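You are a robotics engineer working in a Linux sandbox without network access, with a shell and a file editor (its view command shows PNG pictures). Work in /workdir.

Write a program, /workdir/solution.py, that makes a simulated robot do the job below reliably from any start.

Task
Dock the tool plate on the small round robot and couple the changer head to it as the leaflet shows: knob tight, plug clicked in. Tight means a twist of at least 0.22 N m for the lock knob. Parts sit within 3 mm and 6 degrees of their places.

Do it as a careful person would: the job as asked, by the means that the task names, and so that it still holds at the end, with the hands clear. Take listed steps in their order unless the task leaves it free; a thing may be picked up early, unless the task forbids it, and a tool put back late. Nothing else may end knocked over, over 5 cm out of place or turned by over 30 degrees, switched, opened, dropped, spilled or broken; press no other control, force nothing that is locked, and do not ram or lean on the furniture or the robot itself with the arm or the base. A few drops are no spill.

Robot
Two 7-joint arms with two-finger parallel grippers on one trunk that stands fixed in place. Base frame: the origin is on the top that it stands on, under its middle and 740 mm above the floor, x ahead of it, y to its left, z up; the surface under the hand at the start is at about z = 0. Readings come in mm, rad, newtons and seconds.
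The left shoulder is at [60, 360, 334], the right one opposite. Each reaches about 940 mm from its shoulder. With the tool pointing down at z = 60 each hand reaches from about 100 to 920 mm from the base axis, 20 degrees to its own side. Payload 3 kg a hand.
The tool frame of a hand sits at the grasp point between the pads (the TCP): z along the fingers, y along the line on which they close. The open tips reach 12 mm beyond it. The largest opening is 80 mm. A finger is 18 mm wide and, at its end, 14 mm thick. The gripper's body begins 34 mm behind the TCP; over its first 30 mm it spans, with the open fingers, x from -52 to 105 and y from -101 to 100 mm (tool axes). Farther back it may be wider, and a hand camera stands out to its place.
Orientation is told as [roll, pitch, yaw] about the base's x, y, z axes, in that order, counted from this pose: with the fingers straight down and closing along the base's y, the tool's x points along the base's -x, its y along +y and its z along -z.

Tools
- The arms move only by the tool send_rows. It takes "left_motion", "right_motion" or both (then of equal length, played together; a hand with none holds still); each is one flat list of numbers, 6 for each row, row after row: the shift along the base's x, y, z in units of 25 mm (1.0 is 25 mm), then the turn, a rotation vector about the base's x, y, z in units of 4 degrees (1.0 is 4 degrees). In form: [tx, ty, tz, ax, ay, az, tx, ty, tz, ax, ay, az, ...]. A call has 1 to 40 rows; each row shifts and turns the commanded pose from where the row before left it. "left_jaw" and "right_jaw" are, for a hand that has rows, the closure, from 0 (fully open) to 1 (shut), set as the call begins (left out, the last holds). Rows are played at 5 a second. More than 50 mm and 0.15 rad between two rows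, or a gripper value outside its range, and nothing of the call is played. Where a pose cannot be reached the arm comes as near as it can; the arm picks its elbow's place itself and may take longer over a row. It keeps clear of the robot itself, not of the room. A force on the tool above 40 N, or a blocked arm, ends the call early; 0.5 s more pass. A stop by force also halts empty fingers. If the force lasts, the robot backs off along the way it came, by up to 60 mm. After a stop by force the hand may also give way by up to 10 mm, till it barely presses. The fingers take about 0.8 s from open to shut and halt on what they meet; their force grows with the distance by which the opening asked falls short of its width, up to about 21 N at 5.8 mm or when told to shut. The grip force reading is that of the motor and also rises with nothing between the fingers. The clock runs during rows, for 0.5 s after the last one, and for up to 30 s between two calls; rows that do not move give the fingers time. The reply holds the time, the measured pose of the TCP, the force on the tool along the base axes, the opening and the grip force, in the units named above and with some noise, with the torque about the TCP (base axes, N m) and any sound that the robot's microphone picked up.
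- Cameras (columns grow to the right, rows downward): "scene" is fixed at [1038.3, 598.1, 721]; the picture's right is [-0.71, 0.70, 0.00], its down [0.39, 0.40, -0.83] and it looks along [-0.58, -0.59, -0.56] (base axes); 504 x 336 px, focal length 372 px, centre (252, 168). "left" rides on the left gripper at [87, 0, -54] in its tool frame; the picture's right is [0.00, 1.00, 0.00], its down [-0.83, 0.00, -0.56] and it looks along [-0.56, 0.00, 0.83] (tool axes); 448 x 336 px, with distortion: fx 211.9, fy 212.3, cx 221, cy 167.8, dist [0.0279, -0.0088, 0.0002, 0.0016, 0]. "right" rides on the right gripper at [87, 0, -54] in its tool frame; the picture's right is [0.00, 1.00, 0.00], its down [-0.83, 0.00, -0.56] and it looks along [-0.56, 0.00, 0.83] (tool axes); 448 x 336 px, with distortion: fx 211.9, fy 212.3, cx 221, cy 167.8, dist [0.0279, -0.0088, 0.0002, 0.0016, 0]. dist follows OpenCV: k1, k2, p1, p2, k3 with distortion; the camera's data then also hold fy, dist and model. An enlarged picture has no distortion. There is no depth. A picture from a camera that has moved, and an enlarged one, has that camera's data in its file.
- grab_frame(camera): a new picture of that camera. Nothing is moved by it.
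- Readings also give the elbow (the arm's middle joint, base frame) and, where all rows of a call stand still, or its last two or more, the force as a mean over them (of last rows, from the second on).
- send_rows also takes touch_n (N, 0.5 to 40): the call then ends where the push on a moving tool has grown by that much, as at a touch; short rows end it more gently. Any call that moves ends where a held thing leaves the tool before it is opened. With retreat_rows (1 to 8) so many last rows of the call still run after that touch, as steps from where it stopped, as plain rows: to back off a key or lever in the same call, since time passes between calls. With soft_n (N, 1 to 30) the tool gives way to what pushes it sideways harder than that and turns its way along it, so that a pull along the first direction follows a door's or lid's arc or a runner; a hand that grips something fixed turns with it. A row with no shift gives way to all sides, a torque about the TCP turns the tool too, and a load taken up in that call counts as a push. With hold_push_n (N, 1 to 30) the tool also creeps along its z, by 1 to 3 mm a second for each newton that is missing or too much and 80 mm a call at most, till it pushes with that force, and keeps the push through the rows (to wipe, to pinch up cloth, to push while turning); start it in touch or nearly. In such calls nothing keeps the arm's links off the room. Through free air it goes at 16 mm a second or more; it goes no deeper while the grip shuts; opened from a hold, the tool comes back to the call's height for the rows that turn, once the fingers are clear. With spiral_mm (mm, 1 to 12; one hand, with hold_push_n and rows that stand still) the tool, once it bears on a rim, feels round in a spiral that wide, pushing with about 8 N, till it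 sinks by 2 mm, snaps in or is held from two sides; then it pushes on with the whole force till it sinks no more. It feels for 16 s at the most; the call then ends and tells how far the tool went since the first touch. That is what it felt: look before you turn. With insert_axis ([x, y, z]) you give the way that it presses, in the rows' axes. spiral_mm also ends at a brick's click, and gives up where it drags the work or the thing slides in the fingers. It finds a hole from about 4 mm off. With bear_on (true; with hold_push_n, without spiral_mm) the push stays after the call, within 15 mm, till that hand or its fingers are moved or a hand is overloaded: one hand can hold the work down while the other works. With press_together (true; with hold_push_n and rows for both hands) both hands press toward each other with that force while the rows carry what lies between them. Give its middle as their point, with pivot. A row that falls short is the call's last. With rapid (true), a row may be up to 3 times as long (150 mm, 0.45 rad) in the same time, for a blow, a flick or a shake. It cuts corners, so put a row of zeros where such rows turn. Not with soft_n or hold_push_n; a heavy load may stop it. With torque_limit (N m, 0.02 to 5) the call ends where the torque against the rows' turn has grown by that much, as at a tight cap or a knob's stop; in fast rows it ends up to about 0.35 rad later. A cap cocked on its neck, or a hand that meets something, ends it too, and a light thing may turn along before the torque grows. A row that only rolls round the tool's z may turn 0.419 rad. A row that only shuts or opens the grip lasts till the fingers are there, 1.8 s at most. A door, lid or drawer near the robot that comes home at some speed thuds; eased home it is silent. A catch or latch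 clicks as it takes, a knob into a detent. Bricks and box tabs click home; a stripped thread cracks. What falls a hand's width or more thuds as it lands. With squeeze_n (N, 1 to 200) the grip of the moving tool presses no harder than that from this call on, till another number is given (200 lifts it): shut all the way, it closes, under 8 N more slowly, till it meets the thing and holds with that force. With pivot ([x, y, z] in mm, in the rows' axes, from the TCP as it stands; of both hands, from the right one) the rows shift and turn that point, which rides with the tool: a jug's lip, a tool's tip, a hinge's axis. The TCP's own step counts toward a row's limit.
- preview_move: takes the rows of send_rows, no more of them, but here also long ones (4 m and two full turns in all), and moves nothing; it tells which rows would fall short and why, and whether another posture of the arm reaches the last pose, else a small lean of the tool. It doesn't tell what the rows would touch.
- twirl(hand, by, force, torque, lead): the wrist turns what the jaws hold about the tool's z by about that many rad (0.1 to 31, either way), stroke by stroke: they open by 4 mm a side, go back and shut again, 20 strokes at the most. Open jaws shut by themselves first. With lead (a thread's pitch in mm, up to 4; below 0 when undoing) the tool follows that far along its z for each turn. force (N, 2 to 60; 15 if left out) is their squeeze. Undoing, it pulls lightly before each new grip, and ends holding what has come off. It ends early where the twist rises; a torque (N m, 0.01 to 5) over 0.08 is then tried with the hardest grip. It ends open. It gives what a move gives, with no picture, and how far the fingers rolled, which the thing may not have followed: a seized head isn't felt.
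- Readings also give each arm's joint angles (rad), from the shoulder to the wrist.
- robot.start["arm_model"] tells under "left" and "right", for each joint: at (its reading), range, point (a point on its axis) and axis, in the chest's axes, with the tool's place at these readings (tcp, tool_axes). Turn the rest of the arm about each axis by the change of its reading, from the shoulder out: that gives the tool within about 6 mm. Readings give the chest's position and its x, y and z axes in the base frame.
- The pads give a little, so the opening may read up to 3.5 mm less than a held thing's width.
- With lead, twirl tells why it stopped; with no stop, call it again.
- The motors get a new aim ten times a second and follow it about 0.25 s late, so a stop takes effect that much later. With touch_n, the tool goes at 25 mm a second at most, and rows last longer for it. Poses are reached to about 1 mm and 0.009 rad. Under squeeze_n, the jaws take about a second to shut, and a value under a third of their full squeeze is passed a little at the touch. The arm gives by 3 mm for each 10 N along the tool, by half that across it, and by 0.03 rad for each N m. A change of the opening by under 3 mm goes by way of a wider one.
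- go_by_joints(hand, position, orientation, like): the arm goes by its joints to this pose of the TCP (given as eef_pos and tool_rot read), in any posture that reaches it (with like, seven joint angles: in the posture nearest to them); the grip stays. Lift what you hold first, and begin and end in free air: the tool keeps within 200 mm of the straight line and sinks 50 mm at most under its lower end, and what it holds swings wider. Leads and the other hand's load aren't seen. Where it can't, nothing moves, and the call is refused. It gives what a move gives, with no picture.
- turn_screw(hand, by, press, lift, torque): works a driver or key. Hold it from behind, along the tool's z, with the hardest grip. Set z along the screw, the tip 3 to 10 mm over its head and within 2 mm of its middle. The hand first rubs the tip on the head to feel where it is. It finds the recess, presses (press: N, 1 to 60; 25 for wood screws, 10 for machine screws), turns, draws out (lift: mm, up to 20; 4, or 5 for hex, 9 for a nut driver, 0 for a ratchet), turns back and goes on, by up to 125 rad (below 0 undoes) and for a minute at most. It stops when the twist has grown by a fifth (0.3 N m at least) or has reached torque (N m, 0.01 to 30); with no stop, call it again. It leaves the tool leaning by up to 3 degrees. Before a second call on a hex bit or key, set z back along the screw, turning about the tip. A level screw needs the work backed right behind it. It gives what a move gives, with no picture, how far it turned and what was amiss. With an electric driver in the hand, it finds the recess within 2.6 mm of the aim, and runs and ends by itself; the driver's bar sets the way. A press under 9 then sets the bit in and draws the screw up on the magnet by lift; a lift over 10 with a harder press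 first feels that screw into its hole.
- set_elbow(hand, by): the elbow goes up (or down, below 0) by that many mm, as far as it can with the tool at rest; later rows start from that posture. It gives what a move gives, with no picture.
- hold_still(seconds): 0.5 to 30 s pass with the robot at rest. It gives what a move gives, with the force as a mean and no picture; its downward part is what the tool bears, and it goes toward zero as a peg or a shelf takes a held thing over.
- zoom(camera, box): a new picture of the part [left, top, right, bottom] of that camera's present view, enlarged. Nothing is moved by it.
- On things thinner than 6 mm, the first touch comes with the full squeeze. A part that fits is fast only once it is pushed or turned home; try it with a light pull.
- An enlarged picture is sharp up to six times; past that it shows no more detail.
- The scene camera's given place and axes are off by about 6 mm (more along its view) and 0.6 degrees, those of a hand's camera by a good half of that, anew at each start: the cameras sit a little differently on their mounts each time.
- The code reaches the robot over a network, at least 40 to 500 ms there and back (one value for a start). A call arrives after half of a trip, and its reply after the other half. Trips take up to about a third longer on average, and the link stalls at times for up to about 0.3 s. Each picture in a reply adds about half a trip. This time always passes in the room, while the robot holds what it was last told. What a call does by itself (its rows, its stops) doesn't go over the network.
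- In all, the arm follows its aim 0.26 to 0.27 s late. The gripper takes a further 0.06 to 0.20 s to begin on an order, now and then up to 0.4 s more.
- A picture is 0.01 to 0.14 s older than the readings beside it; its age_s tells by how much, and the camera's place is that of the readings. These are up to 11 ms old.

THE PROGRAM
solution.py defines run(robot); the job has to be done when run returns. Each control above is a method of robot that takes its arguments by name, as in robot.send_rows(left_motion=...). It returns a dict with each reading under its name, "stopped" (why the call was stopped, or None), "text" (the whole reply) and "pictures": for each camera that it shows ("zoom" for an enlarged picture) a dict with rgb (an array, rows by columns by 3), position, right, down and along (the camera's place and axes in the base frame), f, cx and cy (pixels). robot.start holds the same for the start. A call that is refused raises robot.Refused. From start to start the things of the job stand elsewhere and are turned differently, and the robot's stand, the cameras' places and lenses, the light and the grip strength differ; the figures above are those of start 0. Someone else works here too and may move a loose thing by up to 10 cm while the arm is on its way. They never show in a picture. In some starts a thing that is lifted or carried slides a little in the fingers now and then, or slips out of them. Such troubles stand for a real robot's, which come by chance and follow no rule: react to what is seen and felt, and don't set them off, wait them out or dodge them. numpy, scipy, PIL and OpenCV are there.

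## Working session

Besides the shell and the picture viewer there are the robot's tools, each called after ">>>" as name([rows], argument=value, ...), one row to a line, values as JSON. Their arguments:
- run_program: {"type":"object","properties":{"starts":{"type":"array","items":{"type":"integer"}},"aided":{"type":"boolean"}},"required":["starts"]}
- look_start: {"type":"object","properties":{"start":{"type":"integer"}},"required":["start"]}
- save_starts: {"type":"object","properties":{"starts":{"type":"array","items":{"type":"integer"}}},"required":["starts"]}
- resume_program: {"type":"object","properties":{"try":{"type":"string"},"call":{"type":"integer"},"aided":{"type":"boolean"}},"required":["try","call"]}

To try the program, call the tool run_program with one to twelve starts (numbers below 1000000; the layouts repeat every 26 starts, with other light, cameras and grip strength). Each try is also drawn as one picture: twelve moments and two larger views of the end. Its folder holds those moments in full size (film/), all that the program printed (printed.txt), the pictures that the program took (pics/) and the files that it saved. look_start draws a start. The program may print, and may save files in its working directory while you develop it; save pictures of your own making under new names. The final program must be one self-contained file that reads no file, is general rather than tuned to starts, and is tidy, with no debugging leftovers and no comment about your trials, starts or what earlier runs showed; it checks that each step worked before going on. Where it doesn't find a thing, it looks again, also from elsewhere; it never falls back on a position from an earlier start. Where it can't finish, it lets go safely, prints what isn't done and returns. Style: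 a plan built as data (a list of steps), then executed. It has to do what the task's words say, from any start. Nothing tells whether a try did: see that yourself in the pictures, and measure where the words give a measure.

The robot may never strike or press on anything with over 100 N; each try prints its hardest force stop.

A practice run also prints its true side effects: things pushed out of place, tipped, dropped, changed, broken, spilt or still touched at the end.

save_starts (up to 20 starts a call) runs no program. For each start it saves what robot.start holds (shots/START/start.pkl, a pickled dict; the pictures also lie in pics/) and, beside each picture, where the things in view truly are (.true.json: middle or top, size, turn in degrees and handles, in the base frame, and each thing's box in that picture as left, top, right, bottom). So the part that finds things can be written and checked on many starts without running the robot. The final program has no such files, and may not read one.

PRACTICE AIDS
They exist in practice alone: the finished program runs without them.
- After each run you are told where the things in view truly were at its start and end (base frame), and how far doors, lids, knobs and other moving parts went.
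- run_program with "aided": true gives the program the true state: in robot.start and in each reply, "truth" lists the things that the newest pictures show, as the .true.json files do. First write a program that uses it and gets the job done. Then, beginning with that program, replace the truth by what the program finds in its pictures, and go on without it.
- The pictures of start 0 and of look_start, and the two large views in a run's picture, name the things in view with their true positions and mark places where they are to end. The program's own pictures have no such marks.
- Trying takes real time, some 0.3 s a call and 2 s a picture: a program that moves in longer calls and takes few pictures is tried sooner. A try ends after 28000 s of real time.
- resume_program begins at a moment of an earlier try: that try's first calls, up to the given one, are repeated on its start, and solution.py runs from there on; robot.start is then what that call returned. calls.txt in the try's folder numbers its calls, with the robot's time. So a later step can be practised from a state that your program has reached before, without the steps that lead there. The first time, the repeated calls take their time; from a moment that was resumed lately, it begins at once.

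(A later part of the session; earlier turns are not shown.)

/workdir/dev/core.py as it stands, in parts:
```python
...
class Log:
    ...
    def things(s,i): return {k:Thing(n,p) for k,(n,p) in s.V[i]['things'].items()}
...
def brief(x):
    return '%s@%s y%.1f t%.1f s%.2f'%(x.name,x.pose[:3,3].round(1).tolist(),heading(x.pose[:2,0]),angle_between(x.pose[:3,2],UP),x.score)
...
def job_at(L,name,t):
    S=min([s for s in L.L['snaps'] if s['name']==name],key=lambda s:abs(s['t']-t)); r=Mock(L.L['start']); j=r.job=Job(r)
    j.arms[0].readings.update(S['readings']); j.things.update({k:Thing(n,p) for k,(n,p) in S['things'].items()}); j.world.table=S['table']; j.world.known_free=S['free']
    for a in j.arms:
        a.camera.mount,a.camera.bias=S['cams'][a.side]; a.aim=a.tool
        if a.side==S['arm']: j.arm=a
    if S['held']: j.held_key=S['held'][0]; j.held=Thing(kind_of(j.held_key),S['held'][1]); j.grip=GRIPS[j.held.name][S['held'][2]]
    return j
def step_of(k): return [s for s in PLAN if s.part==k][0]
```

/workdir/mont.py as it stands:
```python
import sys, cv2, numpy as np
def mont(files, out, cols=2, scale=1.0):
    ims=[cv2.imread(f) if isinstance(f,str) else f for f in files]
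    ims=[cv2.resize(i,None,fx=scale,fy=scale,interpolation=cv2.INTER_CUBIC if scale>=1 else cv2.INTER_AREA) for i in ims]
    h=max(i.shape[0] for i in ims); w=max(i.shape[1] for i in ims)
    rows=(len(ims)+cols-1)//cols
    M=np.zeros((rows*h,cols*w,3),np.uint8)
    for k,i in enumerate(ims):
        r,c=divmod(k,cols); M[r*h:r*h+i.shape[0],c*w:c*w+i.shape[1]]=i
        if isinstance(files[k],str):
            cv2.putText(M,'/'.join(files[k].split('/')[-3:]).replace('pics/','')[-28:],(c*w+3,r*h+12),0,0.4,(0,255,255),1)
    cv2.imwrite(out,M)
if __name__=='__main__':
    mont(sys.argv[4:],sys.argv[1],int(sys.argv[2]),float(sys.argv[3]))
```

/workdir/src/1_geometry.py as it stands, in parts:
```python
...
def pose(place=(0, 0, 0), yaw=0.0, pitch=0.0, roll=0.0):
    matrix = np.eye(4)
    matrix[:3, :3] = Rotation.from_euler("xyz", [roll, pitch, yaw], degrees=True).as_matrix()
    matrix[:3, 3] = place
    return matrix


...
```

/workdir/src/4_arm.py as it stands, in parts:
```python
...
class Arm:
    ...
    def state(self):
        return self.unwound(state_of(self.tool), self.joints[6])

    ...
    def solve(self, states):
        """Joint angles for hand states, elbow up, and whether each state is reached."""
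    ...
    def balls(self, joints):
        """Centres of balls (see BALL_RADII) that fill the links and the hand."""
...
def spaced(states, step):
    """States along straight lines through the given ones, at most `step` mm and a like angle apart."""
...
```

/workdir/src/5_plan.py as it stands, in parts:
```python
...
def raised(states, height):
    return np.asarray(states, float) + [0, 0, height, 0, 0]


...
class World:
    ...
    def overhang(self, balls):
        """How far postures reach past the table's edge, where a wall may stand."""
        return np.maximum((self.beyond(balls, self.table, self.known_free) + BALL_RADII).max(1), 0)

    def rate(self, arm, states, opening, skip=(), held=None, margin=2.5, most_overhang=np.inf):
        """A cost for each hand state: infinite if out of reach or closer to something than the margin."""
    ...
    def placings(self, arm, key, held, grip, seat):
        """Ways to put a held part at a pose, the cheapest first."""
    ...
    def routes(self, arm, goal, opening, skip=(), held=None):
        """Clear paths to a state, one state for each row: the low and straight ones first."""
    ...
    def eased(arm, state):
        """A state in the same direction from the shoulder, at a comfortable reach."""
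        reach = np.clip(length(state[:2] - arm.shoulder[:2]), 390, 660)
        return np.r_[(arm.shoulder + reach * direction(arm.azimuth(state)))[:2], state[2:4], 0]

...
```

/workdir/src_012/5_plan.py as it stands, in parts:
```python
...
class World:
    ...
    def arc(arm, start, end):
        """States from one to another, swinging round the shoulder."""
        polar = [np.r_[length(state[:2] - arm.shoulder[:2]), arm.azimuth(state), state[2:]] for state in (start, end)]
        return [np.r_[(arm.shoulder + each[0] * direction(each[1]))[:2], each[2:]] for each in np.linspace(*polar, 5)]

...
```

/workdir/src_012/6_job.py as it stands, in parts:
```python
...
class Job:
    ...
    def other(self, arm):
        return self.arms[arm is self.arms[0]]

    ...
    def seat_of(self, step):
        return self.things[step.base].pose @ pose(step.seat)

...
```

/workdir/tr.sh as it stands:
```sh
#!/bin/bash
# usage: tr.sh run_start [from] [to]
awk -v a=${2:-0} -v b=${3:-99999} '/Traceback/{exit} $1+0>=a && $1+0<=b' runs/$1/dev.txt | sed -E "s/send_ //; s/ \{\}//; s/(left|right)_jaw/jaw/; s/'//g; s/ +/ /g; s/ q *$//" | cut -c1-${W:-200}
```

```bash
cd /workdir && W=200 ./tr.sh 012_start1 230 248; W=200 ./tr.sh 012_start7 425 460 | grep -v preview;  W=200 ./tr.sh 012_start7 425 460 | grep -c preview; W=200 ./tr.sh 012_start6 296 320
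```

```text
 231.2 r 1 [567.3, -171.2, 73.9] [0.0, -0.1, 150.0] F [0.7, -1.0, 0.9] w 32.0
 232.1 r 10 {touch_n: 6} [566.1, -171.1, 27.3] [-0.1, -0.1, 149.9] F [-0.1, -0.6, 0.2] w 32.0
 234.8 look_again pin 1
 234.8 pic 34 right
 234.8 => look_again pin@[566.4, -171.6, -0.0] y0.0 t0.0 s0.68 cpu 0.1
 234.8 r 1 [566.1, -171.0, 27.4] [-0.1, -0.1, 149.9] F [0.1, -0.4, 0.3] w 32.0
 236.2 r 3 {jaw: 1.0} [566.1, -171.1, 26.3] [-0.1, -0.1, 149.9] F [0.1, 0.0, 0.9] w 11.0
 237.9 r 3 [565.2, -171.2, 81.6] [0.0, -0.1, 150.0] F [0.1, 0.4, -0.2] w 10.4
 239.3 set_in pin 1
 239.3 line_up pin 1
 239.3 set_down pin 1
 239.3 l 8 [332.2, 456.4, 469.1] [-0.1, -0.4, -70.3] F [0.6, -0.1, 0.1] w 20.4
 244.6 r 19 [503.9, -31.6, 170.5] [0.2, 0.1, 134.2] F [-2.8, 2.6, 0.6] w 0.0 q [0.7, 0.2, -0.1, 2.2, 0.0, 0.7, -1.7] row 9 (right hand): the held thing left the tool; the commanded pose is now the mea
 247.3 TROUBLE set_down stopped in row 9 (right hand): the held thing left the tool; the commanded pose is now the measured one
 247.3 TROUBLE line_up stopped in row 9 (right hand): the held thing left the tool; the commanded pose is now the measured one
 247.3 TROUBLE set_in stopped in row 9 (right hand): the held thing left the tool; the commanded pose is now the measured one
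 247.3 recover
 247.3 fetch pin 1
 247.3 find pin 1
 247.3 r 2 {jaw: 0.0} [514.0, -49.2, 227.3] [-0.1, 0.1, 119.2] F [-0.5, -0.6, 0.2] w 80.1
 452.3 look_in_hand
 452.3 pic 44 left
 452.3 => look_in_hand pin@[4.3, 0.5, 29.2] y180.0 t170.3 s0.78 lean 9.7 cpu 0.7
 452.3 l 3 [398.9, -307.9, 36.5] [-0.2, -9.6, 150.2] F [0.0, 0.5, -0.9] w 11.2
 454.6 l 9 {touch_n: 3} [399.6, -308.6, 29.0] [-0.2, -9.6, 150.2] F [0.7, 0.1, 0.7] w 11.2 q TOUCH 
 457.0 let_go
 457.0 l 3 {jaw: 0.7} [398.9, -308.7, 28.7] [0.3, -9.4, 150.1] F [-0.9, 0.4, 0.8] w 24.1
 458.3 l 3 [399.2, -308.5, 84.7] [0.3, -9.4, 150.1] F [0.6, 0.7, 0.1] w 24.1
 459.6 => set_down cpu 135.3
 459.6 TROUBLE line_up the pin 1 has to be gripped anew
 459.6 TROUBLE set_in the pin 1 has to be gripped anew
 459.6 recover
 459.6 fetch pin 1
 459.6 find pin 1
 459.6 l 40 [419.5, 179.6, 329.5] [0.1, -0.4, 40.3] F [-0.7, -0.9, 0.0] w 24.1 q [-0.4, -0.6, 0.8, 2.5, 0.4, 1.1, 0.8] 
0
 313.7 set_in head
 313.7 line_up head
 313.7 r 25 [399.1, -80.8, 218.1] [0.1, -15.1, 0.1] F [0.7, -0.4, -4.0] w 54.1 q [0.9, -0.2, -0.2, 2.7, -0.4, 0.5, 1.1] [hardest press of base, trunk or arm so far: 31 N, stops so far: 1]
```

```bash
cd /workdir && cat > dev/a10.py <<'E'
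exec(open('/workdir/dev/core.py').read())
for run,t in (('012_start1',239.3),('012_start7',310),('012_start7',500),('012_start6',290)):
    L=Log(run); S=min([s for s in L.L['snaps'] if s['name']=='set_down'],key=lambda s:abs(s['t']-t)); key=S['args'][0]; j=job_at(L,'set_down',S['t']); st=step_of(key); a=j.arm
    print(run,S['t'],key,a.side,a.state.round(),brief(j.held),{k:v.pose[:3,3].round().tolist() for k,v in j.things.items() if k in ('round robot','plate',key,'pin 1')},j.other(a).state.round())
    P=j.world.placings(a,key,j.held,j.grip,j.seat_of(st)); print('  placings',[(round(c.cost),round(c.state[3])) for c in P[:6]])
    for c in P[:2]:
        g=raised(c.state,st.depth+22); print('   goal rate',j.world.rate(a,g[None],a.opening,[key],j.held,2).round(),'start',j.world.rate(a,a.state[None],a.opening,[key],j.held,2).round(),'routes',len(j.world.routes(a,g,a.opening,[key],j.held)))
E
python3 dev/a10.py
```

```text
012_start1 239.3 pin 1 right [ 565. -171.   82.  150.   -0.] pin@[0.5, 0.0, 26.3] y180.0 t179.8 s0.00 {'round robot': [400.0, -80.0, 0.0], 'plate': [400.0, -80.0, 124.0], 'pin 1': [566.0, -172.0, -0.0]} [433. 297. 330. -10.  -0.]
  placings []
012_start7 327.1 pin 1 left [  47. -126.   84. -240.  -10.] pin@[5.0, 0.0, 28.6] y180.0 t170.0 s0.00 {'round robot': [339.0, -85.0, 0.0], 'plate': [339.0, -85.0, 124.0], 'pin 1': [47.0, -126.0, 0.0]} [ 389. -551.  470.   60.    0.]
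  placings [(18, -75), (19, -90), (19, -105), (19, -60), (19, -45), (19, -120)]
   goal rate [10.] start [14.] routes 1
   goal rate [10.] start [14.] routes 1
012_start7 538.9 pin 2 right [ 77. 209.  85. 105. -10.] pin@[4.9, 0.1, 28.7] y180.0 t170.3 s0.00 {'round robot': [339.0, -85.0, 0.0], 'plate': [339.0, -85.0, 124.0], 'pin 2': [76.0, 209.0, -0.0], 'pin 1': [335.0, -61.0, 128.0]} [418. 231. 330.  70.   0.]
  placings [(15, 165), (15, 150), (15, 180), (16, 195), (16, 135), (17, 210)]
   goal rate [7.] start [0.] routes 1
   goal rate [9.] start [0.] routes 1
012_start6 290.6 head right [136. -30.  73. 131. -15.] head@[4.7, -0.0, 17.3] y-0.0 t164.8 s0.00 {'round robot': [399.0, -80.0, 0.0], 'plate': [399.0, -80.0, 124.0], 'head': [135.0, -29.0, -0.0], 'pin 1': [419.0, -94.0, 128.0]} [ 434.  294.  331. -100.   -0.]
  placings [(14, 0)]
   goal rate [2.] start [17.] routes 0
```

```bash
cd /workdir && cat > dev/a11.py <<'E'
exec(open('/workdir/dev/core.py').read())
L=Log('012_start6'); j=job_at(L,'set_down',290); key='head'; st=step_of(key); a=j.arm; W=j.world
c=W.placings(a,key,j.held,j.grip,j.seat_of(st))[0]; goal=raised(c.state,st.depth+22); start=a.commanded; print(start.round(),goal.round())
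for h,e in ((240,False),(240,True),(320,True)):
    ends=[W.eased(a,s) if e else s.copy() for s in (start,goal)]; ends[0][2]=ends[1][2]=h
    S=spaced([start,*W.arc(a,*ends),goal],35); q,ok=a.solve(S)
    print(h,e,'ok',ok.astype(int),'\n over',W.overhang(a.balls(q)).round(),'\n cost',W.rate(a,S,a.opening,[key],j.held,2).round(),'\n cost22',W.rate(a,S,a.opening,[key],j.held,22).round())
E
python3 dev/a11.py
```

```text
[136. -30.  73. 131. -15.] [399. -80. 218.  -0. -15.]
240 False ok [1 1 1 1 1 1 1 1 1 1 1 1 1 1 1 1 1 1 1 1 1 1 1 1 1 1 1] 
 over [ 0.  0.  0.  0.  0. 10.  8.  6.  3.  0.  0.  0.  0.  0.  0.  0.  0.  0.
  0.  0.  0.  0.  0.  0.  0.  0.  0.] 
 cost [17. 20. 19. inf 10. 13. 12. 11. 10.  8.  8.  8.  8.  8.  7.  7.  7.  6.
  6.  5.  4.  4.  3.  3.  2.  1.  2.] 
 cost22 [inf inf inf inf 10. 13. 12. 11. 10.  8.  8.  8.  8.  8.  7.  7.  7.  6.
  6.  5.  4.  4.  3.  3.  2.  1. inf]
240 True ok [1 1 1 1 1 1 1 1 1 1 1 1 1 1 1 1 1 1 1 1 1 1 1 1 1 1 1 1 1] 
 over [0. 0. 0. 0. 0. 0. 0. 0. 0. 0. 0. 0. 0. 0. 0. 0. 0. 0. 0. 0. 0. 0. 0. 0.
 0. 0. 0. 0. 0.] 
 cost [17. 22. 17.  6.  4.  1.  1.  1.  1.  1.  0.  0.  0.  0.  0.  0.  0.  0.
  0.  0.  0.  0.  0.  0.  0.  0.  0.  0.  2.] 
 cost22 [inf inf inf  6.  4.  1.  1.  1.  1.  1.  0.  0.  0.  0.  0.  0.  0.  0.
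  0.  0.  0.  0.  0.  0.  0.  0.  0.  0. inf]
320 True ok [1 1 1 1 1 1 1 1 1 1 1 1 1 1 1 1 1 1 1 1 1 1 1 1 1 1 1 1 1 1 1 1] 
 over [0. 0. 0. 0. 0. 0. 0. 0. 0. 0. 0. 0. 0. 0. 0. 0. 0. 0. 0. 0. 0. 0. 0. 0.
 0. 0. 0. 0. 0. 0. 0. 0.] 
 cost [17. inf 21.  8.  6.  5.  3.  0.  0.  0.  0.  0.  0.  0.  0.  0.  0.  0.
  0.  0.  0.  0.  0.  0.  0.  0.  0.  0.  0.  0.  0.  2.] 
 cost22 [inf inf inf  8.  6.  5.  3.  0.  0.  0.  0.  0.  0.  0.  0.  0.  0.  0.
  0.  0.  0.  0.  0.  0.  0.  0.  0.  0.  0.  0.  0. inf]
```

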